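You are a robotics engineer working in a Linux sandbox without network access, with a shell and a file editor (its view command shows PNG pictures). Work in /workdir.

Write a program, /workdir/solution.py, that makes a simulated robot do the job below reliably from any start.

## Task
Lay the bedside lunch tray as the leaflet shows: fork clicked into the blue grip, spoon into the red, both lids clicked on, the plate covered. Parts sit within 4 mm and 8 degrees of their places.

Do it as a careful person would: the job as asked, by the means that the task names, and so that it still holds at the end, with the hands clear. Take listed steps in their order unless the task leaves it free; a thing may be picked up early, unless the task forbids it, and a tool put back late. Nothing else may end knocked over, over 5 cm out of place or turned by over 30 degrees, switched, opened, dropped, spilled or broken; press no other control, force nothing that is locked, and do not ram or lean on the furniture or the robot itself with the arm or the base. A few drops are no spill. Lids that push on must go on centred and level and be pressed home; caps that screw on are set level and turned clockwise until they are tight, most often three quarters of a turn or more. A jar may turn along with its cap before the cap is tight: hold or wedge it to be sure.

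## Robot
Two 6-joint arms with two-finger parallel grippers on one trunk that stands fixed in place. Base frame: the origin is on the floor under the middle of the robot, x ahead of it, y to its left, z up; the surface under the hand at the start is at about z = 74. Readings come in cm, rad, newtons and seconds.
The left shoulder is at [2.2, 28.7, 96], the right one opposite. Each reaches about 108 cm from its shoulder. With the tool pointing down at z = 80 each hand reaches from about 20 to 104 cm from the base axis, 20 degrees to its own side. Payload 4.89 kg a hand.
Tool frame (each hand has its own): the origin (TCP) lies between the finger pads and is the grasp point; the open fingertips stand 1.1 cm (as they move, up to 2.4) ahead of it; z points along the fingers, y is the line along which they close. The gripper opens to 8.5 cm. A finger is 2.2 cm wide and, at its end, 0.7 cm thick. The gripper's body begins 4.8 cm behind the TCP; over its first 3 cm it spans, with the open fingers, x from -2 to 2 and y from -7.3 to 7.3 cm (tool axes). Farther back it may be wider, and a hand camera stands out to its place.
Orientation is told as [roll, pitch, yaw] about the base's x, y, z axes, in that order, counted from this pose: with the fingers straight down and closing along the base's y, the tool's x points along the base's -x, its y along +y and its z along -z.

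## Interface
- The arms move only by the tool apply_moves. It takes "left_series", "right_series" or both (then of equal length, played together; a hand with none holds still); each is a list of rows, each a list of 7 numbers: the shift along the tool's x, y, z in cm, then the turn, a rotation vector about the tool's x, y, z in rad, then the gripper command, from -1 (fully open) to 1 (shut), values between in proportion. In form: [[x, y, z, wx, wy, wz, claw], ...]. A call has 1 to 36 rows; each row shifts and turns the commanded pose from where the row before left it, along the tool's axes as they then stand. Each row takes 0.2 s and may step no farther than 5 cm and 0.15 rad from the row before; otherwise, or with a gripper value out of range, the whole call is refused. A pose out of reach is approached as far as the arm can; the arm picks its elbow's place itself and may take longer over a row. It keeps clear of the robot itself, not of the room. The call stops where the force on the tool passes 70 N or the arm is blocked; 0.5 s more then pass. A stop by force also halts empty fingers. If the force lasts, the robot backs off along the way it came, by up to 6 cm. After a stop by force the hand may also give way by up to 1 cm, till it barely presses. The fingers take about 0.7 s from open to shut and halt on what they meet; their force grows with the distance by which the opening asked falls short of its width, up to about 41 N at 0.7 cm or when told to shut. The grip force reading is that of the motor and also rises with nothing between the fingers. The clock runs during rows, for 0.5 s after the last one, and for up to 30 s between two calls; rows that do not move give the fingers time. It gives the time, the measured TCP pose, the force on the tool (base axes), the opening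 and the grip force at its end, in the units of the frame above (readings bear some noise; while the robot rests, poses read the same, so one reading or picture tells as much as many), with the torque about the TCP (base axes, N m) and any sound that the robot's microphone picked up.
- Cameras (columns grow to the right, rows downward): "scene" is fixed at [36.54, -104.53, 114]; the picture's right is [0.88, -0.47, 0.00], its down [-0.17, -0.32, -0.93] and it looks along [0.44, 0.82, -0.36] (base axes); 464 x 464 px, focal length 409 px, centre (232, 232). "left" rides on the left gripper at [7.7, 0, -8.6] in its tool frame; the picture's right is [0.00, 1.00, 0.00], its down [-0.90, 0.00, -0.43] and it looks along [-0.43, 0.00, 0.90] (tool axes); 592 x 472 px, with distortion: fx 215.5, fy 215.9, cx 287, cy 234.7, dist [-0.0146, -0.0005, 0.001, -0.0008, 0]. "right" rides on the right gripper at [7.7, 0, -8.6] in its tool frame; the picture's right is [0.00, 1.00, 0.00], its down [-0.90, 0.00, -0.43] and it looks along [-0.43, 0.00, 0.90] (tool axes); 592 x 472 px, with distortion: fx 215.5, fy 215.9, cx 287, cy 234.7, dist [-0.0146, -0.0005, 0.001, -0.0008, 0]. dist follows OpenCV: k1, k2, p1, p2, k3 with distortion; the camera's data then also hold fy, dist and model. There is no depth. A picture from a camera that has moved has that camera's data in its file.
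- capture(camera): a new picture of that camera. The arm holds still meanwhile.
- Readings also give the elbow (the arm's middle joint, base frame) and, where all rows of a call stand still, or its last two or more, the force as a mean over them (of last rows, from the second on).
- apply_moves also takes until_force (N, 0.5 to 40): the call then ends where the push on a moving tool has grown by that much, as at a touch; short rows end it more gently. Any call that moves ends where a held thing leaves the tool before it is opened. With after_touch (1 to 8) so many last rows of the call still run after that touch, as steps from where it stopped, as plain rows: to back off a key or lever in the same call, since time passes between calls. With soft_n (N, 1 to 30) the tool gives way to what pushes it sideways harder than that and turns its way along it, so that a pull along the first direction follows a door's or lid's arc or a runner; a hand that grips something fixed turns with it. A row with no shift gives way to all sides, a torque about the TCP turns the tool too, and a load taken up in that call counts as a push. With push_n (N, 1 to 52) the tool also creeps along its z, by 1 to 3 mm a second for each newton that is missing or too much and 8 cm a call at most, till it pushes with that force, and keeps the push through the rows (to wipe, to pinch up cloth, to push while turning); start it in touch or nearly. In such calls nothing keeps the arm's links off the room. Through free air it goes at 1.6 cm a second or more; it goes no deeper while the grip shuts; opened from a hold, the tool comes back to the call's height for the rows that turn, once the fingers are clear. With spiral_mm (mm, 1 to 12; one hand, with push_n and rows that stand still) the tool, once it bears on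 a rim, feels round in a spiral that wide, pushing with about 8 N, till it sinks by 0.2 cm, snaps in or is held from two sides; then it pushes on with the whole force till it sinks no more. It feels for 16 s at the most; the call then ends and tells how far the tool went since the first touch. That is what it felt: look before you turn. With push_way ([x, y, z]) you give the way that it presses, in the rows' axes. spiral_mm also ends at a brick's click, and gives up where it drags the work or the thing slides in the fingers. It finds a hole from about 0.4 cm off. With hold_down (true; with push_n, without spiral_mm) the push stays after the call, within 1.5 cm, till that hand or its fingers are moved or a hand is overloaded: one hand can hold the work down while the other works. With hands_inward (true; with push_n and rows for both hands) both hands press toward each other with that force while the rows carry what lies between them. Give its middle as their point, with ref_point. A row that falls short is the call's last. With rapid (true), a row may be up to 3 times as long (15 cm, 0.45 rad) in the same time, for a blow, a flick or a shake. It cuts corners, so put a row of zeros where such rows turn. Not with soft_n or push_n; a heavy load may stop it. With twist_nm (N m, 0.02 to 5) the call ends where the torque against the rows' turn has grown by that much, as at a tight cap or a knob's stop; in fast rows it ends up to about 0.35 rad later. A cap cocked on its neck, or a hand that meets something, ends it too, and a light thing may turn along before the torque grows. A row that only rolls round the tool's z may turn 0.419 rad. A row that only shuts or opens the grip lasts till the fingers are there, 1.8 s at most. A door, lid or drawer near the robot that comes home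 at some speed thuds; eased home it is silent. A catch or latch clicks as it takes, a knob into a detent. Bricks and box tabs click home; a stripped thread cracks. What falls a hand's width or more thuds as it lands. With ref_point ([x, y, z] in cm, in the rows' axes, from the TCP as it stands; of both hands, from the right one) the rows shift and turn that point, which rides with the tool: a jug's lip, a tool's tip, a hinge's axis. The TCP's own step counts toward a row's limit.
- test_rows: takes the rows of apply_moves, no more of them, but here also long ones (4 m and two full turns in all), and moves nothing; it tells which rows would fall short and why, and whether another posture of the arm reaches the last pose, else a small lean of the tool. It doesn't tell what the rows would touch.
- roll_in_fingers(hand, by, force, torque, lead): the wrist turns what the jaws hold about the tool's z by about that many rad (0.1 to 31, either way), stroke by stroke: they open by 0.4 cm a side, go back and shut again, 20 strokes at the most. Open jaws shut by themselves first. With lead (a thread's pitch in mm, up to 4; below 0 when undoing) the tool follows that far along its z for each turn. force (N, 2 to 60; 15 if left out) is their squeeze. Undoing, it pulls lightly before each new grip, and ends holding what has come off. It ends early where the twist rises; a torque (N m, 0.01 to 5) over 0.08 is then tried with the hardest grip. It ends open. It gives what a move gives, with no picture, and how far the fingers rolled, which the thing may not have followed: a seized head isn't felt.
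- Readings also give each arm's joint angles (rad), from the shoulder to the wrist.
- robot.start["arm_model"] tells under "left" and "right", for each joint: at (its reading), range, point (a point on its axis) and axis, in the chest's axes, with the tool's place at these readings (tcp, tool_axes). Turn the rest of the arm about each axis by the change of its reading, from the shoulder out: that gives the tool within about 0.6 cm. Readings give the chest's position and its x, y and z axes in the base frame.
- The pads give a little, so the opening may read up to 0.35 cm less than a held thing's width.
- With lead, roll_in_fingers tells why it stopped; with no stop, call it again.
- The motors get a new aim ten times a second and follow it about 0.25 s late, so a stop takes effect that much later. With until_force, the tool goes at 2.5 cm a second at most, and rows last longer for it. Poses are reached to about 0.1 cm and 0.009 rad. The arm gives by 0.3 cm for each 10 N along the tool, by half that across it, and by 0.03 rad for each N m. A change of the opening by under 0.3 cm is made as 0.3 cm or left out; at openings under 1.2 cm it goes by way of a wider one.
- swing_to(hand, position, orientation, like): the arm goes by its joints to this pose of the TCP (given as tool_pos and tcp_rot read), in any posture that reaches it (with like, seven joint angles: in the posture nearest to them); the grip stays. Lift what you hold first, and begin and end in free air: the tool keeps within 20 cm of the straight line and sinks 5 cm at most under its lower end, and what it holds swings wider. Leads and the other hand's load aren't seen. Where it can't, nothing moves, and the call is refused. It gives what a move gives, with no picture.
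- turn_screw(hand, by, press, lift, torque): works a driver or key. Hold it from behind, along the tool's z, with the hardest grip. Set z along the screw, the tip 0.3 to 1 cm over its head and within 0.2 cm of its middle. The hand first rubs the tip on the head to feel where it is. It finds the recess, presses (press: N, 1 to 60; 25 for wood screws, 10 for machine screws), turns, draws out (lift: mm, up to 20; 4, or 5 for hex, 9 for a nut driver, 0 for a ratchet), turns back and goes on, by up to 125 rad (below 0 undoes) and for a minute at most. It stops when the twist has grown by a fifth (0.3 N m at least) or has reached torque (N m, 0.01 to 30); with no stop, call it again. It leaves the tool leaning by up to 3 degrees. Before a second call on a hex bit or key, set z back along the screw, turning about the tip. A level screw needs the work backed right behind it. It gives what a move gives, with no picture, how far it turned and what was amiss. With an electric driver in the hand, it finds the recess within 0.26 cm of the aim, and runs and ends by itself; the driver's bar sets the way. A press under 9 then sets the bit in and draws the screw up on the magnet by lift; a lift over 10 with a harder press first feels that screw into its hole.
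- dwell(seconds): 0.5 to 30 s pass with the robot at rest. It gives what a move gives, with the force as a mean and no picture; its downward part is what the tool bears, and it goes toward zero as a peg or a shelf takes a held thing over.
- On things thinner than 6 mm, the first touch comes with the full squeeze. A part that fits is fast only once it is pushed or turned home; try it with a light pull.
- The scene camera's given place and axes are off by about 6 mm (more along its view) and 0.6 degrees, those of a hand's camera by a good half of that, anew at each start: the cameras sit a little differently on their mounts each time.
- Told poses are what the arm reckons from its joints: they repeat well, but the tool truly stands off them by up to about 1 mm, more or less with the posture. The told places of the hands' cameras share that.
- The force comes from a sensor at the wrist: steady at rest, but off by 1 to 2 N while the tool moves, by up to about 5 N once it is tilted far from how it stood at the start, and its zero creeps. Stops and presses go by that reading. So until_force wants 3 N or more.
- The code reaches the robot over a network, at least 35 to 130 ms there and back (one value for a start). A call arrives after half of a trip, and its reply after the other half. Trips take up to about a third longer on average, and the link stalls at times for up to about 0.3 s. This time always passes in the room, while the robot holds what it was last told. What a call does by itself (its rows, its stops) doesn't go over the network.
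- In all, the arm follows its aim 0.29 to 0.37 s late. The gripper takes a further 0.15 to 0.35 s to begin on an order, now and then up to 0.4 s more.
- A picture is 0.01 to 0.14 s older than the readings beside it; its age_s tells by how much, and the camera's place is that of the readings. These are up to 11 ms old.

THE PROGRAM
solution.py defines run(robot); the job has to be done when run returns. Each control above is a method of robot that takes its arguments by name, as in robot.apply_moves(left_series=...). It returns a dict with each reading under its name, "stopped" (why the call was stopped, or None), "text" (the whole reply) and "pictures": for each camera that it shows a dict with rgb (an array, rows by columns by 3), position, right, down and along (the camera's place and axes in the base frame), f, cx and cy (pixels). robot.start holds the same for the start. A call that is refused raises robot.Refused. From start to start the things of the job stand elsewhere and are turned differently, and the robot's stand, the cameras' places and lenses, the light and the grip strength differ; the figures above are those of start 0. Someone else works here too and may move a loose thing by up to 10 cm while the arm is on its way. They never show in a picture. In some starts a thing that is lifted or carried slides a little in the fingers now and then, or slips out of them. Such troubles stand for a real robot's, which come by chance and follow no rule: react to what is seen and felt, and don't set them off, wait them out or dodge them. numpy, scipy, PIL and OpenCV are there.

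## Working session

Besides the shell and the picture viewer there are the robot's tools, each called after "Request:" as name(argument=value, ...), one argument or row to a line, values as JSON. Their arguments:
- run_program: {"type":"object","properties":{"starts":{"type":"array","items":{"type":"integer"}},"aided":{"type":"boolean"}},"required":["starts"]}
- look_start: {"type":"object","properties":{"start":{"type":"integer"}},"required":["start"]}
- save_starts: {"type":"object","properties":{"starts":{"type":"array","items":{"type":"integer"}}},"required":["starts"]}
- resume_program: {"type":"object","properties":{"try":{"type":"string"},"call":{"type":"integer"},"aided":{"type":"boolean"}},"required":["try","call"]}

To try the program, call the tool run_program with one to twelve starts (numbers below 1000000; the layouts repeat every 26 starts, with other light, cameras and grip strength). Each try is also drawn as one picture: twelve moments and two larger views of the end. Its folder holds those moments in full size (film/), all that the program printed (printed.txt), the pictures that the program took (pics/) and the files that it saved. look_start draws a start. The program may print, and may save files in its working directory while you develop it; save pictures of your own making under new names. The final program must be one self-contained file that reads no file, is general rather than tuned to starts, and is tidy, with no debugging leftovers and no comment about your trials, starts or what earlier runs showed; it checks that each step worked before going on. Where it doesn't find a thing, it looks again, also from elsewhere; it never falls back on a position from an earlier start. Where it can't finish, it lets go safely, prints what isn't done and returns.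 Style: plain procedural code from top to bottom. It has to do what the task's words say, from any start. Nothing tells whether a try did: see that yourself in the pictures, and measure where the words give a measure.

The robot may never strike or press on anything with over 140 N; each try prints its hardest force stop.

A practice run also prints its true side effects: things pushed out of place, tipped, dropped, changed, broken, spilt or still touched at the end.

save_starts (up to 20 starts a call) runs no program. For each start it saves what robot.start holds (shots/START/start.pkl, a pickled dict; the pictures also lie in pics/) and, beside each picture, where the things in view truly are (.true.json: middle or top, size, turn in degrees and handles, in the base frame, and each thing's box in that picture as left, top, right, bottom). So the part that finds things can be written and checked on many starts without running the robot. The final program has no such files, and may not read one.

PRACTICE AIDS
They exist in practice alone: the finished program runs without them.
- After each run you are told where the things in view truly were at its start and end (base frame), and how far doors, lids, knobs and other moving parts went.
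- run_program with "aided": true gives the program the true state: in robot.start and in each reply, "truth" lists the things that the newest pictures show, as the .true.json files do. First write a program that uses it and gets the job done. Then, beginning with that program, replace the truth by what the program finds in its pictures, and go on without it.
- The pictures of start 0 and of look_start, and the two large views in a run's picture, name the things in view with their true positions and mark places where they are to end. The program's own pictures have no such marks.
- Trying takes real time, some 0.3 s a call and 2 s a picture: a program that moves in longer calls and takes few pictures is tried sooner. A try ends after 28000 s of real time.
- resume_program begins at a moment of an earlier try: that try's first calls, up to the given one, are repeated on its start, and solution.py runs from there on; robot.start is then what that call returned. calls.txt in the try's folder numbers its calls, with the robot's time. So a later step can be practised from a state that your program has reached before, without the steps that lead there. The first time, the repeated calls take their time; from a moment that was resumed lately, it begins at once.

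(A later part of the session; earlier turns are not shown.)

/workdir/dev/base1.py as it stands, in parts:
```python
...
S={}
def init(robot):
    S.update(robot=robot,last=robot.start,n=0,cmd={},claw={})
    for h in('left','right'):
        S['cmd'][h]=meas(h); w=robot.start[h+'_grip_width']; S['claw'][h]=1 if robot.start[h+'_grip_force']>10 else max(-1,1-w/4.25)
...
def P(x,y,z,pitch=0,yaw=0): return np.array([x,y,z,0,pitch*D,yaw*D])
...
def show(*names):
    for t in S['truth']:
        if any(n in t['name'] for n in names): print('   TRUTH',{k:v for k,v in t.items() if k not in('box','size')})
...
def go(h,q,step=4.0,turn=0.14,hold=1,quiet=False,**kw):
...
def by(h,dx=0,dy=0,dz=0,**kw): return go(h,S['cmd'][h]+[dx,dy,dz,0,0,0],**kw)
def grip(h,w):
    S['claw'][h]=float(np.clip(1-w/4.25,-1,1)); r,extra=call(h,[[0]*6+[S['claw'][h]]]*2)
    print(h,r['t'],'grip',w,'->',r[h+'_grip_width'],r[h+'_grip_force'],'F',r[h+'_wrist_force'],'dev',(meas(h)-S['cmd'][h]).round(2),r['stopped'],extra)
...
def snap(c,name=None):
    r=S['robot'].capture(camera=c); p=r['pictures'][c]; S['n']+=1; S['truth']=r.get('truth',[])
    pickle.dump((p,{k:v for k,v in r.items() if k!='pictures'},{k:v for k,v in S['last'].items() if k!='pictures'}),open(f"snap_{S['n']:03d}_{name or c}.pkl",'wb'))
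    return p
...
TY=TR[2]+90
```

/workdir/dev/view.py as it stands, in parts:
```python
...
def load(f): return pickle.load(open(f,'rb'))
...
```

```bash
cd /workdir; cat runs/013_start12/printed.txt | sed -e 's/stopped in row \([0-9]*\).*row.s line[^[]*/STOP \1 /' -e "s/'name': //; s/'centre': //; s/'foot_top_z'/z/" | grep -v "'bedside tray', \[61.3, -6.6, 75.5\], 'yaw': -92" | cut -c1-220
```

```text
left 2.1 go [ 55.  35. 105.] err [ 0.01 -0.03 -0.09] [-0.002  0.     0.   ] F [0.3, -0.1, -0.4] T [0.02, 0.03, 0.0] w 8.51 0.1 None []
===== pot
right 3.6 grip 7 -> 7.04 0.1 F [0.2, 0.1, -0.1] dev [ 0.   -0.01  0.01  0.    0.    0.  ] None []
right 12.6 go [83.3 -5.1 77.9] err [ 0.05  0.01 -0.03] [ 0.     0.005 -0.002] F [-0.5, 0.2, 0.4] T [-0.04, -0.05, -0.01] w 7.0 0.1 None []
right 14.9 grip 0 -> 4.45 27.1 F [-1.3, 0.4, 3.8] dev [ 0.04 -0.01  0.12  0.    0.   -0.  ] None ['heard: crack']
   TRUTH {'peach dessert pot', [83.3, -5.1, 76.2], 'yaw': 49.0, 'tilt': 0, z: [74.0, 78.4]}
right 16.6 go [83.3 -5.1 79.9] err [ 0.02  0.   -0.04] [ 0.     0.004 -0.002] F [-0.4, 0.5, -1.3] T [-0.07, -0.06, -0.03] w 4.32 22.7 None []
right 18.5 go [83.3 -5.1 89.9] err [0.02 0.02 0.02] [ 0.     0.004 -0.002] F [-0.1, 0.2, -0.9] T [-0.02, -0.01, -0.01] w 4.32 22.8 None []
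   TRUTH {'peach dessert pot', [83.3, -5.1, 88.1], 'yaw': 49.0, 'tilt': 0, z: [85.9, 90.3]}
right 20.4 go [71.1  -8.31 89.9 ] err [ 0.07 -0.01  0.  ] [ 0.     0.002 -0.002] F [0.2, 0.4, -0.1] T [-0.06, 0.02, -0.03] w 4.32 22.5 None []
right 22.3 go [71.1  -8.31 80.6 ] err [ 0.02 -0.02  0.01] [ 0.     0.    -0.002] F [0.3, 0.6, 0.2] T [-0.09, 0.04, -0.01] w 4.32 23.1 None []
   TRUTH {'peach dessert pot', [71.1, -8.3, 78.8], 'yaw': 49.0, 'tilt': 0, z: [76.6, 81.0]}
  aim [71.09959387 -8.31165673]
right 25.4 go [71.1  -8.31 76.1 ] err [ 0.04 -0.01  2.65] [ 0.     0.    -0.002] F [1.0, -0.1, 1.4] T [0.03, 0.14, 0.0] w 4.32 22.8 STOP 12 
   TRUTH {'peach dessert pot', [71.1, -8.3, 76.9], 'yaw': 49.0, 'tilt': 0, z: [74.7, 79.1]}
right 27.1 grip 7 -> 7.0 0.0 F [0.9, -0.1, 0.7] dev [0. 0. 0. 0. 0. 0.] None []
right 28.8 go [71.14 -8.32 84.75] err [ 0.01 -0.02 -0.04] [0. 0. 0.] F [0.0, -0.4, 0.2] T [0.04, 0.01, -0.02] w 7.0 0.1 None []
   TRUTH {'peach dessert pot', [71.1, -8.3, 76.9], 'yaw': 49.0, 'tilt': 0, z: [74.7, 79.1]}
===== cup
right 30.3 grip 6 -> 5.99 0.0 F [-0.1, 0.0, 0.5] dev [ 0.01 -0.02 -0.04  0.    0.    0.  ] None []
right 39.3 go [ 88.2 -42.3  77.6] err [0.03 0.02 0.  ] [ 0.    -0.003  0.003] F [0.2, 0.5, 0.9] T [-0.09, 0.03, -0.02] w 5.99 0.0 None []
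right 41.4 grip 0 -> 3.83 27.4 F [0.4, 0.6, 1.0] dev [ 0.03  0.02  0.   -0.   -0.    0.  ] None []
   TRUTH {'tablet cup', [88.2, -42.3, 75.5], 'yaw': -13.0, 'tilt': 0, z: [74.0, 77.0]}
right 43.1 go [ 88.2 -42.3  79.6] err [ 0.05  0.01 -0.04] [-0.001 -0.003  0.003] F [-0.1, 0.5, -0.3] T [-0.08, 0.0, -0.03] w 3.83 27.2 None []
right 45.0 go [ 88.2 -42.3  89.6] err [ 0.04  0.01 -0.02] [0.004 0.002 0.004] F [0.0, 0.5, 0.3] T [-0.09, -0.01, -0.03] w 3.83 27.6 None []
   TRUTH {'tablet cup', [88.1, -42.3, 87.5], 'yaw': -13.0, 'tilt': 0, z: [86.0, 89.0]}
right 48.9 go [71.37 -0.91 89.6 ] err [-0.04 -0.01 -0.01] [0.    0.    0.001] F [0.1, 0.2, -0.4] T [-0.04, 0.03, -0.01] w 3.83 27.8 None []
right 50.8 go [71.37 -0.91 80.3 ] err [-0.04 -0.01 -0.04] [0.    0.    0.001] F [0.0, 0.3, 0.4] T [-0.04, 0.0, 0.0] w 3.83 27.6 None []
   TRUTH {'tablet cup', [71.3, -0.9, 78.2], 'yaw': -3.0, 'tilt': 0, z: [76.7, 79.7]}
  aim [71.36672947 -0.90647351]
right 53.7 go [71.37 -0.91 75.8 ] err [-0.01  0.06  2.7 ] [0.002 0.    0.001] F [0.2, 1.7, 0.4] T [-0.06, -0.05, -0.02] w 3.83 28.1 STOP 11 
   TRUTH {'tablet cup', [71.3, -0.9, 76.4], 'yaw': -3.0, 'tilt': 0, z: [74.9, 77.9]}
right 55.2 grip 6 -> 5.99 0.1 F [-0.6, 1.0, 1.1] dev [-0.01 -0.01  0.01 -0.    0.    0.  ] None []
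right 56.9 go [71.36 -0.85 84.5 ] err [-0.04 -0.07 -0.03] [-0.002  0.     0.   ] F [0.3, 1.2, -0.1] T [-0.19, 0.08, -0.05] w 5.99 0.0 None []
   TRUTH {'tablet cup', [71.3, -0.8, 76.2], 'yaw': -4.0, 'tilt': 0, z: [74.7, 77.7]}
right 60.3 go [ 55. -40. 105.] err [ 0.05 -0.01  0.09] [-0.001 -0.004  0.004] F [0.2, 0.8, 0.2] T [-0.12, 0.06, -0.03] w 5.99 0.0 None []
===== card
left 62.2 grip 2.5 -> 2.56 0.0 F [0.1, -0.1, 0.0] dev [ 0.   -0.01 -0.07 -0.    0.    0.  ] None []
left 71.8 go [83.8  8.8 80.2] err [ 0.02 -0.01  0.  ] [0.    0.002 0.005] F [0.0, 0.1, 0.3] T [-0.01, -0.01, 0.02] w 2.56 0.1 None []
left 73.5 grip 0 -> 0.4 24.1 F [0.0, -0.1, 0.5] dev [ 0.02 -0.01 -0.01  0.    0.    0.01] None []
   TRUTH {'diet card', [83.9, 8.8, 77.3], 'yaw': -113.0, 'tilt': 0, z: [74.8, 79.8]}
   TRUTH {'card stand', [83.8, 8.8, 75.0], 'yaw': -113.0, 'tilt': 0, z: [74.0, 76.0]}
left 75.1 go [83.8  8.8 82.2] err [ 0.07  0.   -0.01] [0.    0.002 0.005] F [-0.2, -0.1, -0.6] T [0.02, -0.02, 0.0] w 0.4 23.9 None []
left 77.0 go [83.8  8.8 92.2] err [ 0.03  0.01 -0.01] [0.    0.002 0.005] F [-0.2, 0.8, -1.0] T [-0.1, -0.04, 0.0] w 0.4 23.5 None []
   TRUTH {'diet card', [83.8, 8.8, 89.3], 'yaw': -113.0, 'tilt': 0, z: [86.8, 91.8]}
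   TRUTH {'card stand', [83.8, 8.8, 75.0], 'yaw': -113.0, 'tilt': 0, z: [74.0, 76.0]}
left 79.0 go [71.74  7.44 92.2 ] err [-0.05  0.   -0.01] [-0.001  0.003  0.001] F [0.2, 0.0, -0.1] T [0.0, 0.05, 0.03] w 0.4 24.0 None []
left 80.8 go [71.74  7.44 82.5 ] err [-0.01 -0.01 -0.06] [0.004 0.    0.001] F [-0.3, 0.5, 0.0] T [-0.07, -0.03, 0.02] w 0.4 24.2 None []
   TRUTH {'diet card', [71.8, 7.4, 79.6], 'yaw': -92.0, 'tilt': 0, z: [77.1, 82.1]}
   TRUTH {'card stand', [83.8, 8.8, 75.0], 'yaw': -113.0, 'tilt': 0, z: [74.0, 76.0]}
  aim [71.73770722  7.43557513]
left 83.4 go [71.74  7.44 78.  ] err [ 0.01 -0.03  2.97] [0.004 0.    0.001] F [-0.5, 0.3, 1.1] T [-0.05, -0.04, 0.02] w 0.4 24.2 STOP 10 
   TRUTH {'diet card', [71.8, 7.4, 78.1], 'yaw': -92.0, 'tilt': 0, z: [75.6, 80.6]}
   TRUTH {'card stand', [83.8, 8.8, 75.0], 'yaw': -113.0, 'tilt': 0, z: [74.0, 76.0]}
left 85.2 grip 2.5 -> 2.48 0.0 F [-0.4, 0.0, -0.1] dev [0. 0. 0. 0. 0. 0.] None []
left 86.8 go [71.75  7.41 86.97] err [-0.01  0.02  0.04] [0. 0. 0.] F [0.0, 0.7, -0.6] T [-0.1, 0.0, 0.01] w 2.48 0.1 None []
   TRUTH {'diet card', [71.8, 7.3, 77.7], 'yaw': -92.0, 'tilt': 9, z: [74.7, 80.6]}
   TRUTH {'card stand', [83.8, 8.8, 75.0], 'yaw': -113.0, 'tilt': 0, z: [74.0, 76.0]}
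===== lipped
left 88.0 grip 2.4 -> 2.48 0.0 F [-0.1, 0.6, -0.9] dev [-0.01  0.02  0.02  0.    0.    0.  ] None []
left 97.4 go [56.85 19.94 77.6 ] err [-0.06 -0.01  0.06] [-0.004  0.007 -0.004] F [-0.4, 0.2, 0.0] T [-0.03, -0.03, 0.02] w 2.48 0.0 None []
left 99.1 grip 0 -> 0.49 25.2 F [-0.5, 0.4, 0.9] dev [-0.05 -0.01  0.06 -0.    0.   -0.01] None []
   TRUTH {'lipped plate', [56.0, 28.0, 75.6], 'yaw': -84.0, 'tilt': 0, z: [74.0, 77.2]}
left 100.8 go [56.85 19.94 79.6 ] err [ 0.   -0.04  0.07] [-0.002  0.002 -0.004] F [-0.3, 0.1, -4.0] T [-0.29, -0.07, 0.0] w 0.49 25.9 None []
left 102.2 go [56.85 19.94 85.6 ] err [-0.02 -0.06  0.05] [-0.002  0.004 -0.004] F [0.2, 0.3, -3.5] T [-0.32, 0.0, 0.0] w 0.49 25.9 None []
   TRUTH {'lipped plate', [56.1, 27.9, 83.4], 'yaw': -83.0, 'tilt': 1, z: [81.6, 85.2]}
left 105.0 go [57.41 -4.2  85.6 ] err [ 0.   -0.02  0.13] [ 0.     0.004 -0.003] F [-0.3, 1.1, -3.8] T [-0.41, -0.02, 0.01] w 0.49 25.8 None []
left 106.5 go [57.41 -4.2  80.3 ] err [-0.02 -0.03  0.11] [ 0.     0.004 -0.003] F [0.0, -0.1, -3.5] T [-0.26, 0.01, 0.03] w 0.49 25.4 None []
   TRUTH {'lipped plate', [57.8, 3.8, 78.2], 'yaw': -91.0, 'tilt': 1, z: [76.4, 80.0]}
  aim [57.70109796  3.89930586]
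left 109.5 go [57.41 -4.2  75.8 ] err [-0.02  0.03  2.7 ] [0.004 0.004 0.   ] F [-0.6, 0.4, -3.1] T [-0.26, -0.03, 0.02] w 0.49 25.9 STOP 12 
   TRUTH {'lipped plate', [57.7, 3.9, 76.4], 'yaw': -91.0, 'tilt': 1, z: [74.7, 78.1]}
left 111.0 grip 2.4 -> 2.36 0.2 F [0.5, 2.2, 1.4] dev [0.03 0.02 0.08 0.   0.   0.  ] None []
left 112.7 go [57.39 -4.17 84.5 ] err [-0.02  0.02  0.03] [-0.002  0.     0.   ] F [-0.1, 0.2, -0.7] T [-0.03, -0.02, 0.0] w 2.39 0.2 None []
   TRUTH {'lipped plate', [57.8, 3.9, 76.3], 'yaw': -91.0, 'tilt': 0, z: [74.7, 77.9]}
===== cover
left 114.4 grip 5 -> 5.0 0.0 F [-0.2, 0.1, -0.5] dev [-0.02  0.02  0.03 -0.    0.    0.  ] None []
left 123.0 go [78.9 25.4 79.8] err [-0.01  0.02 -0.16] [-0.007  0.002 -0.005] F [-0.2, 0.1, 0.0] T [0.0, -0.02, 0.02] w 5.0 0.1 None []
left 125.1 grip 0 -> 0.0 22.1 F [-0.2, 0.0, 0.4] dev [-0.01  0.02 -0.16 -0.01  0.   -0.  ] None []
   TRUTH {'plate cover', [78.8, 35.1, 76.8], 'yaw': -96.0, 'tilt': 0, z: [74.0, 79.5]}
left 126.8 go [78.9 25.4 81.8] err [ 0.01  0.03 -0.11] [-0.007  0.    -0.003] F [-0.2, 0.3, -0.6] T [-0.04, -0.02, 0.01] w 0.0 22.2 None []
left 128.7 go [78.9 25.4 91.8] err [ 0.02  0.09 -0.08] [-0.007  0.    -0.003] F [-0.5, -0.1, -0.5] T [0.04, -0.06, 0.02] w 0.0 21.9 None []
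   TRUTH {'plate cover', [78.8, 35.1, 76.8], 'yaw': -96.0, 'tilt': 0, z: [74.0, 79.5]}
left 131.8 go [57.7  3.9 91.8] err [-0.03  0.12  0.02] [-0.007  0.    -0.003] F [0.2, 0.7, 0.1] T [-0.08, 0.05, 0.02] w 0.0 22.3 None []
left 133.5 go [57.7  3.9 85.3] err [-0.04  0.09  0.04] [-0.007  0.002 -0.003] F [-0.3, 0.2, 0.5] T [-0.01, -0.03, 0.03] w 0.0 21.7 None []
   TRUTH {'plate cover', [78.8, 35.1, 76.8], 'yaw': -96.0, 'tilt': 0, z: [74.0, 79.5]}
  aim [57.70109796  3.89930586]
left 138.8 go [57.7  3.9 80.8] err [ 0.01  0.09 -0.1 ] [-0.007  0.002 -0.003] F [0.0, 0.0, 0.6] T [0.01, 0.02, 0.04] w 0.0 22.4 None []
   TRUTH {'plate cover', [78.8, 35.1, 76.8], 'yaw': -96.0, 'tilt': 0, z: [74.0, 79.5]}
left 140.8 grip 5 -> 5.0 0.1 F [0.1, 0.2, 0.8] dev [ 0.01  0.09 -0.1  -0.01  0.   -0.  ] None []
left 142.5 go [57.7  3.9 86.8] err [-0.04  0.08 -0.12] [-0.007  0.    -0.003] F [0.2, 0.0, -0.7] T [0.0, 0.04, 0.01] w 5.0 0.0 None []
   TRUTH {'plate cover', [78.8, 35.1, 76.8], 'yaw': -96.0, 'tilt': 0, z: [74.0, 79.5]}
left 145.4 go [ 55.  35. 105.] err [ 0.01  0.18 -0.25] [-0.009  0.    -0.003] F [-0.6, -0.7, -0.2] T [0.1, -0.08, 0.01] w 5.0 0.0 None []
===== soup bowl
right 146.9 grip 2.4 -> 2.39 0.1 F [-0.3, 0.4, 0.3] dev [ 0.04 -0.04  0.09 -0.   -0.    0.  ] None []
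right 155.3 go [ 89.1  -34.82  79.5 ] err [0.08 0.09 0.22] [-0.001 -0.004  0.004] F [-0.1, 0.4, 1.2] T [-0.05, -0.01, 0.0] w 2.39 0.1 None []
right 157.0 grip 0 -> 0.43 25.2 F [-0.7, 0.3, 1.2] dev [ 0.08  0.08  0.22 -0.   -0.    0.  ] None []
   TRUTH {'pea soup bowl', [89.2, -30.8, 76.4], 'yaw': 90.0, 'tilt': 0, z: [74.0, 78.7]}
   TRUTH {'soup bowl lid', [75.3, -50.6, 75.5], 'yaw': -20.0, 'tilt': 0, z: [74.0, 77.0]}
right 158.7 go [ 89.1  -34.82  81.5 ] err [0.04 0.07 0.17] [-0.003 -0.004  0.004] F [-0.1, 0.3, -1.0] T [-0.13, -0.01, -0.05] w 0.43 25.5 None []
right 160.6 go [ 89.1  -34.82  91.5 ] err [0.02 0.06 0.19] [-0.003 -0.004  0.004] F [-0.4, 0.0, -1.3] T [-0.04, -0.04, -0.03] w 0.43 25.7 None []
   TRUTH {'pea soup bowl', [89.1, -30.8, 88.3], 'yaw': 90.0, 'tilt': 0, z: [85.9, 90.7]}
   TRUTH {'soup bowl lid', [75.3, -50.6, 75.5], 'yaw': -20.0, 'tilt': 0, z: [74.0, 77.0]}
right 164.1 go [ 52.82 -25.12  91.5 ] err [-0.02  0.02  0.01] [-0.003 -0.004  0.004] F [0.5, 0.0, -0.8] T [-0.08, 0.08, -0.01] w 0.43 25.7 None []
right 166.0 go [ 52.82 -25.12  82.2 ] err [ 0.05 -0.03  0.02] [-0.003 -0.004  0.004] F [-0.2, 0.5, -0.5] T [-0.12, -0.02, -0.02] w 0.43 25.6 None []
   TRUTH {'pea soup bowl', [52.9, -21.2, 78.8], 'yaw': 90.0, 'tilt': 0, z: [76.5, 81.2]}
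   TRUTH {'soup bowl lid', [75.3, -50.6, 75.5], 'yaw': -20.0, 'tilt': 0, z: [74.0, 77.0]}
  aim [ 52.81664977 -21.10085746]
right 168.7 go [ 52.82 -25.12  77.7 ] err [0.04 0.07 2.88] [ 0.002 -0.002  0.005] F [-0.8, 1.1, -0.5] T [0.01, -0.05, -0.01] w 0.43 25.8 STOP 10 
   TRUTH {'pea soup bowl', [52.8, -21.1, 77.3], 'yaw': 90.0, 'tilt': 0, z: [74.9, 79.6]}
   TRUTH {'soup bowl lid', [75.3, -50.6, 75.5], 'yaw': -20.0, 'tilt': 0, z: [74.0, 77.0]}
right 170.2 grip 2.4 -> 2.39 0.0 F [-0.3, 0.0, 0.1] dev [ 0.   -0.01  0.01  0.    0.    0.  ] None []
right 171.9 go [ 52.86 -25.05  86.58] err [ 0.   -0.06  0.07] [0. 0. 0.] F [1.2, 0.5, -0.1] T [-0.06, 0.17, -0.02] w 2.39 0.0 None []
   TRUTH {'pea soup bowl', [52.8, -21.0, 77.1], 'yaw': 90.0, 'tilt': 0, z: [74.7, 79.4]}
   TRUTH {'soup bowl lid', [75.3, -50.6, 75.5], 'yaw': -20.0, 'tilt': 0, z: [74.0, 77.0]}
===== bowl lid
right 173.7 grip 5 -> 5.0 0.0 F [0.7, 0.8, 0.2] dev [-0.01 -0.05  0.07  0.    0.    0.  ] None []
right 182.3 go [ 75.3 -50.6  77.8] err [ 0.01 -0.06  0.17] [-0.005  0.    -0.002] F [-0.8, 0.0, 0.8] T [0.01, -0.08, -0.02] w 5.0 0.0 None []
right 183.9 grip 0 -> 2.48 28.1 F [-0.7, 0.4, 1.0] dev [ 0.01 -0.06  0.18 -0.    0.   -0.  ] None []
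   TRUTH {'soup bowl lid', [75.3, -50.7, 75.5], 'yaw': -20.0, 'tilt': 0, z: [74.0, 77.0]}
right 185.6 go [ 75.3 -50.6  79.8] err [-0.02 -0.07  0.17] [-0.005  0.    -0.002] F [-0.1, 1.4, -1.0] T [-0.19, 0.01, -0.02] w 2.48 27.8 None []
right 187.5 go [ 75.3 -50.6  89.8] err [-0.03 -0.07  0.2 ] [-0.005 -0.002 -0.002] F [-1.1, 0.7, -1.1] T [-0.1, -0.15, -0.02] w 2.48 27.8 None []
   TRUTH {'soup bowl lid', [75.3, -50.7, 87.5], 'yaw': -20.0, 'tilt': 0, z: [86.0, 89.0]}
right 191.1 go [ 52.82 -21.1   89.8 ] err [-0.06 -0.07  0.04] [-0.005  0.    -0.002] F [0.1, -0.2, -0.3] T [0.01, 0.02, -0.01] w 2.48 27.9 None []
right 192.6 go [ 52.82 -21.1   84.8 ] err [-0.04 -0.08 -0.03] [-0.005  0.    -0.002] F [-0.2, 1.2, 0.9] T [-0.15, 0.0, -0.01] w 2.48 27.6 None []
   TRUTH {'soup bowl lid', [52.8, -21.2, 82.3], 'yaw': -20.0, 'tilt': 0, z: [80.8, 83.8]}
  aim [ 52.81664977 -21.10085746]
right 195.7 go [ 52.82 -21.1   80.3 ] err [-0.05  0.    2.53] [-0.003  0.    -0.002] F [0.1, 1.6, 1.7] T [-0.08, 0.01, -0.01] w 2.48 27.4 STOP 13 
   TRUTH {'soup bowl lid', [52.8, -21.1, 80.4], 'yaw': -20.0, 'tilt': 0, z: [78.9, 81.9]}
right 197.0 go [ 52.77 -21.1   82.68] err [ 0.02 -0.04  0.16] [0.003 0.    0.002] F [-0.6, 4.1, 3.8] T [-0.04, 0.07, 0.0] w 2.48 27.9 None []
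right 198.3 go [ 52.77 -21.1   82.53] err [0.03 0.   0.29] [-0.001 -0.002  0.   ] F [-1.6, 1.6, 8.7] T [-0.03, 0.03, 0.0] w 2.48 28.0 None []
right 199.6 go [ 52.77 -21.1   82.38] err [ 0.03 -0.01  0.44] [-0.001 -0.002  0.   ] F [-1.3, 2.7, 11.5] T [-0.06, 0.01, 0.0] w 2.48 27.9 None []
right 200.9 go [ 52.77 -21.1   82.23] err [0.04 0.   0.58] [-0.001 -0.003  0.   ] F [-1.7, 2.6, 15.6] T [-0.03, 0.09, 0.0] w 2.48 27.7 None []
right 202.2 go [ 52.81 -21.1   82.66] err [0.01 0.   0.14] [0. 0. 0.] F [-2.6, 2.3, 18.4] T [0.0, 0.05, 0.0] w 2.48 28.0 None []
right 203.5 go [ 52.81 -21.1   82.51] err [0.05 0.05 0.28] [ 0.    -0.002  0.   ] F [-3.7, 2.4, 23.2] T [-0.06, 0.06, 0.01] w 2.48 27.7 None []
right 204.8 go [ 52.81 -21.1   82.36] err [0.07 0.06 0.42] [ 0.    -0.002  0.   ] F [-4.4, 2.2, 25.5] T [-0.07, 0.05, -0.01] w 2.48 27.9 None []
right 206.1 go [ 52.81 -21.1   82.21] err [0.08 0.01 0.52] [ 0.002 -0.006  0.   ] F [-3.9, 2.8, 26.8] T [-0.02, 0.08, -0.01] w 2.48 27.6 None []
right 207.3 go [ 52.89 -21.09  82.58] err [-0.02  0.05 -0.01] [0. 0. 0.] F [-4.9, 3.4, 27.2] T [0.06, -0.01, -0.03] w 2.48 27.8 None ['heard: snap']
['stopped', 'text', 't', 'left_tool_pos', 'left_tcp_rot', 'left_wrist_force', 'left_mean force', 'left_torque', 'left_grip_width', 'left_grip_force', 'left_joint angles', 'left_elbow', 'right_tool_pos', 'right_tcp_rot', 
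   TRUTH {'soup bowl lid', [52.9, -21.0, 80.2], 'yaw': -20.0, 'tilt': 0, z: [78.7, 81.7]}
right 209.3 grip 5 -> 5.04 0.0 F [-0.6, 0.8, 0.3] dev [-0.01  0.03 -0.01  0.    0.    0.  ] None []
right 211.0 go [ 52.89 -21.09  88.58] err [-0.04 -0.07 -1.1 ] [-0.002  0.011  0.   ] F [-0.1, 0.2, -0.3] T [-0.04, 0.04, -0.03] w 5.04 0.0 None []
   TRUTH {'soup bowl lid', [52.9, -21.0, 80.2], 'yaw': -20.0, 'tilt': 0, z: [78.7, 81.7]}
===== holder
right 212.5 grip 7.5 -> 7.52 0.0 F [-0.1, 0.6, 0.0] dev [0. 0. 0. 0. 0. 0.] None []
right 221.7 go [ 74.8 -34.9  78.2] err [0.   0.02 0.02] [-0.003 -0.002  0.003] F [0.2, 0.2, 1.4] T [-0.05, 0.05, -0.01] w 7.52 0.1 None []
right 224.1 grip 0 -> 5.8 27.8 F [0.0, 0.4, 0.9] dev [ 0.    0.02  0.06 -0.   -0.    0.  ] None []
   TRUTH {'two-handled holder', [74.8, -34.9, 76.5], 'yaw': 92.0, 'tilt': 0, z: [74.0, 79.0]}
right 225.8 go [ 74.8 -34.9  80.2] err [0.01 0.04 0.02] [-0.003 -0.002  0.003] F [-0.5, 0.3, -0.9] T [-0.04, -0.04, -0.02] w 5.8 27.0 None []
right 227.7 go [ 74.8 -34.9  90.2] err [-0.05  0.07  0.05] [-0.003 -0.002  0.003] F [-0.1, 0.3, -0.4] T [-0.03, 0.03, 0.0] w 5.8 27.3 None []
   TRUTH {'two-handled holder', [74.8, -34.9, 88.5], 'yaw': 92.0, 'tilt': 0, z: [86.0, 91.0]}
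right 229.8 go [ 68.7  -19.55  90.2 ] err [-0.07  0.    0.02] [-0.002  0.002  0.008] F [0.2, -0.3, -0.6] T [0.02, 0.02, -0.03] w 5.8 28.1 None []
right 231.7 go [ 68.7  -19.55  80.9 ] err [-0.06  0.03  0.06] [-0.004  0.002 -0.001] F [-0.2, 0.0, 0.1] T [0.0, -0.02, -0.01] w 5.8 27.6 None []
   TRUTH {'two-handled holder', [68.7, -19.6, 79.2], 'yaw': 87.0, 'tilt': 0, z: [76.7, 81.7]}
  aim [ 68.70279364 -19.55255744]
right 234.6 go [ 68.7  -19.55  76.4 ] err [-0.07  0.06  2.8 ] [-0.003  0.    -0.003] F [0.3, 1.7, 1.0] T [0.0, 0.06, -0.03] w 5.8 27.1 STOP 12 
   TRUTH {'two-handled holder', [68.6, -19.5, 77.5], 'yaw': 87.0, 'tilt': 0, z: [74.9, 80.0]}
right 236.2 grip 7.5 -> 7.49 0.2 F [0.0, 0.0, 1.0] dev [ 0.01 -0.01  0.01  0.    0.    0.  ] None []
right 237.8 go [ 68.63 -19.49  85.2 ] err [-0.03 -0.02 -0.05] [0. 0. 0.] F [0.3, 0.5, -0.2] T [-0.07, 0.05, -0.04] w 7.49 0.1 None []
   TRUTH {'two-handled holder', [68.6, -19.4, 77.2], 'yaw': 87.0, 'tilt': 0, z: [74.7, 79.7]}
===== beaker
right 239.2 grip 7 -> 7.0 0.1 F [-0.2, 0.3, -0.3] dev [-0.04 -0.02 -0.04  0.    0.    0.  ] None []
right 248.0 go [ 54.8 -33.5  82.3] err [ 0.02 -0.04 -0.01] [0.002 0.    0.007] F [0.3, 0.4, 1.0] T [-0.06, 0.06, 0.0] w 7.0 0.0 None []
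right 250.1 grip 0 -> 4.88 27.4 F [0.2, 0.0, 1.1] dev [ 0.1  -0.09 -0.02  0.    0.    0.01] None []
   TRUTH {'feeding beaker', [54.8, -33.6, 78.6], 'yaw': -115.0, 'tilt': 0, z: [74.0, 83.2]}
right 251.8 go [ 54.8 -33.5  84.3] err [ 0.1  -0.09 -0.05] [0.002 0.    0.007] F [-0.5, 0.5, -0.1] T [-0.09, -0.05, -0.02] w 4.88 27.7 None []
right 253.9 go [ 54.8 -33.5  96.3] err [ 0.06 -0.09 -0.03] [0.002 0.    0.007] F [0.4, 1.0, 0.2] T [-0.15, 0.05, -0.02] w 4.88 28.0 None []
   TRUTH {'feeding beaker', [54.8, -33.6, 92.6], 'yaw': -115.0, 'tilt': 0, z: [88.0, 97.2]}
right 256.2 go [ 68.7  -19.55  96.3 ] err [ 0.01 -0.09 -0.02] [0.002 0.    0.007] F [-0.1, -0.7, 0.5] T [0.11, 0.01, 0.0] w 4.88 27.5 None []
right 258.3 go [ 68.7  -19.55  85.5 ] err [ 0.05 -0.07 -0.05] [0.002 0.    0.007] F [-0.6, 0.4, 0.6] T [-0.05, -0.03, -0.03] w 4.88 27.1 None []
   TRUTH {'feeding beaker', [68.6, -19.6, 81.8], 'yaw': -115.0, 'tilt': 0, z: [77.2, 86.4]}
  aim [ 68.70279364 -19.55255744]
right 261.4 go [ 68.7  -19.55  81.  ] err [ 0.06 -0.04  2.39] [0.002 0.    0.007] F [-0.6, 0.7, 1.4] T [-0.1, -0.07, -0.02] w 4.88 28.0 STOP 12 
   TRUTH {'feeding beaker', [68.6, -19.6, 79.7], 'yaw': -115.0, 'tilt': 0, z: [75.1, 84.3]}
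right 263.3 grip 7 -> 7.07 0.1 F [-0.1, 0.8, 1.1] dev [0. 0. 0. 0. 0. 0.] None []
right 265.0 go [ 68.76 -19.59  89.39] err [-0.03 -0.01  0.02] [0. 0. 0.] F [-0.4, -0.2, -0.5] T [0.0, -0.05, -0.02] w 7.07 0.0 None []
   TRUTH {'feeding beaker', [68.6, -19.6, 79.7], 'yaw': -115.0, 'tilt': 0, z: [75.1, 84.3]}
===== spout
right 266.3 grip 7.5 -> 7.49 0.2 F [-0.6, 0.3, -0.4] dev [-0.03 -0.01  0.02  0.    0.    0.  ] None []
right 274.3 go [ 64.3  -36.    76.25] err [-0.05  0.02  0.02] [ 0.     0.    -0.004] F [-0.1, 0.0, 0.7] T [-0.02, 0.03, -0.02] w 7.49 0.2 None []
right 276.5 grip 0 -> 5.6 27.5 F [-0.2, 0.4, 0.6] dev [-0.06  0.03  0.02 -0.    0.   -0.  ] None []
   TRUTH {'spout lid', [64.2, -36.0, 75.7], 'yaw': 53.0, 'tilt': 0, z: [74.0, 77.4]}
right 278.2 go [ 64.3  -36.    78.25] err [-0.09  0.03  0.01] [ 0.     0.    -0.004] F [-0.3, 1.0, 0.1] T [-0.14, -0.03, -0.02] w 5.6 28.0 None []
right 280.5 go [ 64.3  -36.    92.25] err [-0.1   0.01  0.04] [ 0.     0.    -0.004] F [0.1, 0.7, -0.4] T [-0.11, 0.03, -0.01] w 5.6 27.9 None []
   TRUTH {'spout lid', [64.2, -36.0, 91.7], 'yaw': 53.0, 'tilt': 0, z: [90.0, 93.4]}
right 282.6 go [ 68.7  -19.55  92.25] err [-0.   -0.01 -0.01] [ 0.     0.005 -0.006] F [-0.2, 0.0, 0.3] T [-0.01, -0.02, 0.0] w 5.6 27.4 None []
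right 284.1 go [ 68.7  -19.55  87.95] err [ 0.01 -0.03 -0.03] [-0.002  0.005 -0.007] F [-0.5, 0.9, 0.9] T [-0.13, -0.03, -0.02] w 5.6 27.9 None []
   TRUTH {'spout lid', [68.7, -19.6, 87.4], 'yaw': 88.0, 'tilt': 0, z: [85.6, 89.1]}
  aim [ 68.70279364 -19.55255744]
right 287.5 go [ 68.7  -19.55  83.45] err [-0.    0.01  2.27] [ 0.     0.003 -0.007] F [-0.2, 1.2, 1.3] T [-0.17, 0.01, 0.0] w 5.6 28.0 STOP 14 
   TRUTH {'spout lid', [68.7, -19.6, 85.2], 'yaw': 88.0, 'tilt': 0, z: [83.4, 86.9]}
right 288.8 go [ 68.7  -19.54  85.57] err [0.02 0.   0.14] [-0.002  0.     0.   ] F [-0.8, 1.2, 4.9] T [-0.18, -0.01, 0.0] w 5.6 28.1 None []
right 290.1 go [ 68.7  -19.54  85.42] err [0.04 0.02 0.28] [-0.002  0.     0.   ] F [-0.8, 0.7, 7.1] T [-0.11, 0.03, 0.0] w 5.6 27.8 None []
right 291.4 go [ 68.7  -19.54  85.27] err [0.06 0.02 0.4 ] [-0.002  0.     0.   ] F [-1.0, 0.8, 9.3] T [-0.12, 0.06, 0.0] w 5.6 28.1 None []
right 292.7 go [ 68.7  -19.54  85.12] err [ 0.07 -0.01  0.54] [-0.004 -0.001 -0.001] F [-1.4, 1.6, 13.5] T [-0.14, 0.07, 0.0] w 5.6 28.2 None []
right 294.0 go [ 68.77 -19.55  85.51] err [-0.03  0.01  0.14] [-0.001  0.002  0.   ] F [-0.4, 1.2, 15.2] T [-0.14, 0.09, 0.0] w 5.6 27.4 None []
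right 295.3 go [ 68.77 -19.55  85.36] err [0.03 0.02 0.24] [-0.003  0.002  0.   ] F [-1.2, 0.5, 17.0] T [-0.08, -0.02, -0.01] w 5.6 27.8 None []
right 296.6 go [ 68.77 -19.55  85.21] err [0.03 0.03 0.3 ] [-0.003  0.002  0.   ] F [-0.3, 0.6, 17.0] T [-0.08, 0.1, -0.01] w 5.6 28.0 None []
right 297.8 go [ 68.77 -19.55  85.06] err [0.06 0.03 0.22] [-0.003  0.002  0.   ] F [-0.9, -0.3, 17.1] T [0.06, 0.05, 0.01] w 5.6 27.5 None []
right 299.1 go [ 68.77 -19.55  84.91] err [0.05 0.05 0.18] [-0.002  0.001  0.   ] F [-0.7, 0.9, 14.8] T [-0.11, 0.05, -0.01] w 5.6 27.5 None []
right 300.4 go [ 68.77 -19.55  84.76] err [0.05 0.04 0.22] [-0.003  0.002  0.   ] F [-0.5, 0.7, 15.7] T [-0.09, 0.03, -0.02] w 5.6 26.8 None []
right 301.7 go [ 68.77 -19.55  84.61] err [0.08 0.06 0.25] [-0.003  0.002  0.   ] F [-0.7, 0.8, 15.6] T [-0.1, 0.01, -0.01] w 5.6 26.7 None []
right 303.0 go [ 68.77 -19.55  84.46] err [0.09 0.05 0.22] [-0.003  0.002  0.   ] F [-1.0, 0.3, 15.6] T [-0.04, -0.03, 0.0] w 5.56 27.0 None []
right 304.3 go [ 68.77 -19.55  84.31] err [0.08 0.04 0.26] [-0.003  0.002  0.   ] F [-0.8, 0.9, 15.6] T [-0.13, -0.03, -0.02] w 5.56 26.3 None []
right 305.6 go [ 68.77 -19.55  84.16] err [0.06 0.05 0.19] [-0.003  0.002  0.   ] F [-0.7, 0.2, 16.1] T [-0.03, -0.01, -0.02] w 5.56 27.2 None []
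   TRUTH {'spout lid', [68.9, -19.5, 85.1], 'yaw': 89.0, 'tilt': 0, z: [83.4, 86.8]}
right 307.5 grip 7.5 -> 7.56 0.0 F [-0.9, 0.3, 0.8] dev [ 0.06  0.05  0.14 -0.    0.    0.  ] None []
right 309.2 go [ 68.77 -19.55  90.16] err [-0.04 -0.02 -0.55] [ 0.006 -0.002  0.   ] F [-0.3, 0.4, -0.4] T [-0.07, 0.0, -0.05] w 7.56 0.0 None []
   TRUTH {'spout lid', [68.9, -19.5, 85.2], 'yaw': 89.0, 'tilt': 0, z: [83.5, 86.9]}
right 312.4 go [ 55. -40. 105.] err [ 0.07 -0.05 -0.01] [-0.002 -0.007  0.004] F [-0.2, 0.4, 0.1] T [-0.08, -0.01, -0.01] w 7.56 0.2 None []
```

```bash
cd /workdir; python3 - <<'E'
import pickle,glob
for f in sorted(glob.glob('runs/013_start12/snap*.pkl')):
    p,r,l=pickle.load(open(f,'rb'))
    c=[t['centre'] for t in r['truth'] if 'cover' in t['name']]
    if c and int(f.split('_')[2])<24: print(f,l['t'],l['left_tool_pos'],c)
E
cat dev/base1.py > solution.py; cat >> solution.py <<'E'
def run(robot):
    init(robot)
    L,R='left','right'
    h=R
    grip(h,3.6); go(h,P(68.85,-19.5,92,0,TY+90)); snap(h,'sp'); go(h,P(68.85,-19.5,85,0,TY+90),step=0.3,until_force=4)
    z=S['cmd'][h][2]
    for i in range(1,14):
        r=go(h,P(68.85,-19.5,z-0.15*i,0,TY+90),hold=2); S['cmd'][h]=P(68.85,-19.5,z-0.15*i,0,TY+90)
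        if 'heard' in r['text']: print([k for k in r if not k.startswith(('left','right'))]); break
        if r[h+'_wrist_force'][2]>50: break
    by(h,dz=5); snap(h,'sp'); show('spout','beaker','holder')
    go(h,P(55,-40,100))
    h=L
    grip(h,5); go(h,P(78.8,35.1,95)); go(h,P(78.8,35.1,79.8),step=0.5,until_force=5); grip(h,0); by(h,dz=8,step=1); snap(h,'cov'); show('cover')
    go(h,P(57.8,3.9,87.8),step=2); snap(h,'cov'); show('cover','lipped'); go(h,P(57.8,3.9,80),step=0.2,until_force=3); snap(h,'cov'); show('cover','lipped')
    grip(h,5); by(h,dz=8); snap(h,'cov'); show('cover','lipped')
E
```

```text
runs/013_start12/snap_001_pre.pkl 9.8 [55.0, 34.98, 104.93] [[78.9, 25.4, 76.8]]
runs/013_start12/snap_002_held.pkl 18.5 [55.01, 34.98, 104.92] [[78.9, 25.4, 76.8]]
runs/013_start12/snap_003_above.pkl 22.3 [55.0, 34.98, 104.93] [[78.9, 25.4, 76.8]]
runs/013_start12/snap_004_down.pkl 25.4 [55.0, 34.98, 104.93] [[78.9, 25.4, 76.8]]
runs/013_start12/snap_005_after.pkl 28.8 [55.0, 34.98, 104.93] [[78.9, 25.4, 76.8]]
runs/013_start12/snap_006_pre.pkl 36.5 [55.0, 34.98, 104.93] [[78.9, 25.4, 76.8]]
runs/013_start12/snap_007_held.pkl 45.0 [55.0, 34.98, 104.93] [[78.9, 25.4, 76.8]]
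runs/013_start12/snap_008_above.pkl 50.8 [55.0, 34.98, 104.93] [[78.9, 25.4, 76.8]]
runs/013_start12/snap_009_down.pkl 53.7 [55.01, 34.98, 104.92] [[78.9, 25.4, 76.8]]
runs/013_start12/snap_010_after.pkl 56.9 [55.01, 34.98, 104.92] [[78.9, 25.4, 76.8]]
runs/013_start12/snap_011_pre.pkl 69.0 [83.81, 8.78, 85.2] [[78.9, 25.4, 76.8]]
runs/013_start12/snap_012_held.pkl 77.0 [83.83, 8.81, 92.19] [[78.9, 25.4, 76.8]]
runs/013_start12/snap_013_above.pkl 80.8 [71.73, 7.43, 82.44] [[78.9, 25.4, 76.8]]
runs/013_start12/snap_014_down.pkl 83.4 [71.75, 7.41, 80.97] [[78.9, 25.4, 76.8]]
runs/013_start12/snap_015_after.pkl 86.8 [71.74, 7.43, 87.01] [[78.9, 25.4, 76.8]]
runs/013_start12/snap_016_pre.pkl 94.7 [56.84, 19.92, 82.69] [[78.9, 25.4, 76.8]]
runs/013_start12/snap_017_held.pkl 102.2 [56.83, 19.88, 85.65] [[78.9, 25.4, 76.8]]
runs/013_start12/snap_018_above.pkl 106.5 [57.39, -4.23, 80.41] [[78.9, 25.4, 76.8]]
runs/013_start12/snap_019_down.pkl 109.5 [57.39, -4.17, 78.5] [[78.9, 25.4, 76.8]]
runs/013_start12/snap_020_after.pkl 112.7 [57.37, -4.15, 84.53] [[78.9, 25.4, 76.8]]
runs/013_start12/snap_021_pre.pkl 120.3 [78.88, 25.42, 84.68] [[78.8, 33.0, 76.8]]
runs/013_start12/snap_022_held.pkl 128.7 [78.92, 25.49, 91.72] [[78.8, 35.1, 76.8]]
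runs/013_start12/snap_023_above.pkl 133.5 [57.66, 3.99, 85.34] [[78.8, 35.1, 76.8]]
```

Request:
resume_program(
  try="runs/013_start12",
  call=209,
  aided=true,
)

```text
start 12: the program ran to its end; ended at 371 s after 33 calls; force stops 0; side effects: lt pot broken; picture: runs/014_start12/film.png
truly, at the start (base frame, cm): bedside tray middle [61.3, -6.6, 75.5], turned -92.0 degrees; lipped plate middle [56.0, 28.0, 75.6], turned -84.0 degrees; pea soup bowl middle [89.1, -30.8, 76.3], turned 91.0 degrees; two-handled holder middle [74.8, -34.9, 76.5], turned 92.0 degrees; peach dessert pot middle [83.3, -5.1, 76.2], turned 49.0 degrees; tablet cup middle [88.2, -42.3, 75.5], turned -13.0 degrees; plate cover middle [78.9, 25.4, 76.8], turned -96.0 degrees; feeding beaker middle [54.8, -33.5, 78.6], turned -116.0 degrees; diet card middle [83.8, 8.8, 77.3], turned -113.0 degrees; weighted grip middle [61.4, 41.3, 79.0], turned -47.0 degrees; weighted grip middle [59.9, 50.7, 79.0], turned -132.0 degrees; short fork middle [60.5, -49.0, 75.8], turned 0.0 degrees; short spoon middle [65.5, -48.7, 75.5], turned 0.0 degrees; soup bowl lid middle [75.3, -50.6, 75.5], turned -20.0 degrees; spout lid middle [64.3, -36.0, 75.7], turned 53.0 degrees; cutlery rest middle [63.0, -48.3, 74.7], turned -90.0 degrees
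truly, at the end (base frame, cm): bedside tray middle [61.3, -6.6, 75.5], turned -92.0 degrees; lipped plate middle [57.8, 3.9, 76.3], turned -91.0 degrees; pea soup bowl middle [52.9, -21.0, 77.1], turned 90.0 degrees; two-handled holder middle [68.6, -19.4, 77.2], turned 89.0 degrees; peach dessert pot middle [71.1, -8.3, 76.9], turned 49.0 degrees; tablet cup middle [71.3, -0.8, 76.2], turned -4.0 degrees; plate cover middle [57.8, 4.0, 79.9], turned -96.0 degrees; feeding beaker middle [68.5, -19.4, 79.7], turned -114.0 degrees; diet card middle [71.8, 7.3, 77.7], turned -92.0 degrees; weighted grip middle [61.4, 41.3, 79.0], turned -47.0 degrees; weighted grip middle [59.9, 50.7, 79.0], turned -132.0 degrees; short fork middle [60.5, -49.0, 75.8], turned 0.0 degrees; short spoon middle [65.5, -48.7, 75.5], turned 0.0 degrees; soup bowl lid middle [52.9, -21.0, 80.2], turned -20.0 degrees; spout lid middle [68.5, -19.4, 85.2], turned 88.0 degrees; cutlery rest middle [63.0, -48.3, 74.7], turned -90.0 degrees
ilt': 0, 'foot_top_z': [75.1, 84.3]}
   TRUTH {'name': 'spout lid', 'centre': [68.5, -19.4, 85.2], 'yaw': 88.0, 'tilt': 0, 'foot_top_z': [83.5, 86.9]}
right 342.7 go [ 55. -40. 100.] err [-0.12  0.03 -0.02] [ 0.    -0.007  0.   ] F [0.8, 0.5, -0.2] T [-0.09, 0.13, -0.03] w 3.6 0.0 None []
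left 343.8 grip 5 -> 5.0 0.1 F [-0.4, 0.7, -0.4] dev [0. 0. 0. 0. 0. 0.] None []
left 346.1 go [78.8 35.1 95. ] err [-0.06 -0.05  0.05] [ 0.002  0.005 -0.004] F [-0.3, 0.5, 0.1] T [-0.08, -0.06, 0.02] w 5.0 0.1 None []
left 353.0 go [78.8 35.1 79.8] err [-0.09  0.02  0.1 ] [ 0.     0.003 -0.004] F [0.1, 0.2, 0.4] T [-0.03, 0.01, 0.03] w 5.0 0.2 None []
left 354.7 grip 0 -> 2.95 28.0 F [0.0, 0.3, 0.8] dev [-0.1   0.02  0.08  0.    0.   -0.  ] None []
left 357.2 go [78.8 35.1 87.8] err [-0.02 -0.03  0.07] [ 0.     0.003 -0.004] F [-0.4, 0.5, -1.8] T [-0.06, -0.06, 0.0] w 2.95 27.8 None []
   TRUTH {'name': 'plate cover', 'centre': [78.8, 35.1, 84.7], 'yaw': -96.0, 'tilt': 0, 'foot_top_z': [82.0, 87.5]}
left 361.9 go [57.8  3.9 87.8] err [-0.18  0.06  0.09] [ 0.002  0.003 -0.004] F [0.1, 0.7, -1.9] T [-0.09, 0.02, 0.02] w 2.95 27.4 None []
   TRUTH {'name': 'lipped plate', 'centre': [57.8, 3.9, 76.3], 'yaw': -91.0, 'tilt': 0, 'foot_top_z': [74.7, 77.9]}
   TRUTH {'name': 'plate cover', 'centre': [57.7, 4.0, 84.8], 'yaw': -96.0, 'tilt': 0, 'foot_top_z': [82.0, 87.5]}
left 367.9 go [57.8  3.9 80. ] err [-0.13  0.05  2.99] [ 0.002  0.003 -0.004] F [0.2, 0.3, 0.7] T [-0.04, 0.03, 0.02] w 2.95 27.8 stopped in row 27 (left hand): the force on the tool changed by as much as was asked; the commanded pose now lies on the row's line, as far along as the tool got ["stopped in row 27 (left hand): the force on the tool changed by as much as was asked; the commanded pose now lies on the row's line, as far along as the tool got"]
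   TRUTH {'name': 'lipped plate', 'centre': [57.8, 3.9, 76.3], 'yaw': -91.0, 'tilt': 0, 'foot_top_z': [74.7, 77.9]}
   TRUTH {'name': 'plate cover', 'centre': [57.8, 4.0, 79.9], 'yaw': -96.0, 'tilt': 0, 'foot_top_z': [77.1, 82.6]}
left 369.6 grip 5 -> 5.04 0.1 F [0.1, 0.2, 0.6] dev [0. 0. 0. 0. 0. 0.] None []
left 370.9 go [57.67  3.95 90.99] err [-0.01 -0.01  0.03] [0. 0. 0.] F [-0.2, 0.5, -0.5] T [-0.06, -0.03, 0.0] w 5.04 0.1 None []
   TRUTH {'name': 'lipped plate', 'centre': [57.8, 3.9, 76.3], 'yaw': -91.0, 'tilt': 0, 'foot_top_z': [74.7, 77.9]}
   TRUTH {'name': 'plate cover', 'centre': [57.8, 4.0, 79.9], 'yaw': -96.0, 'tilt': 0, 'foot_top_z': [77.1, 82.6]}
```

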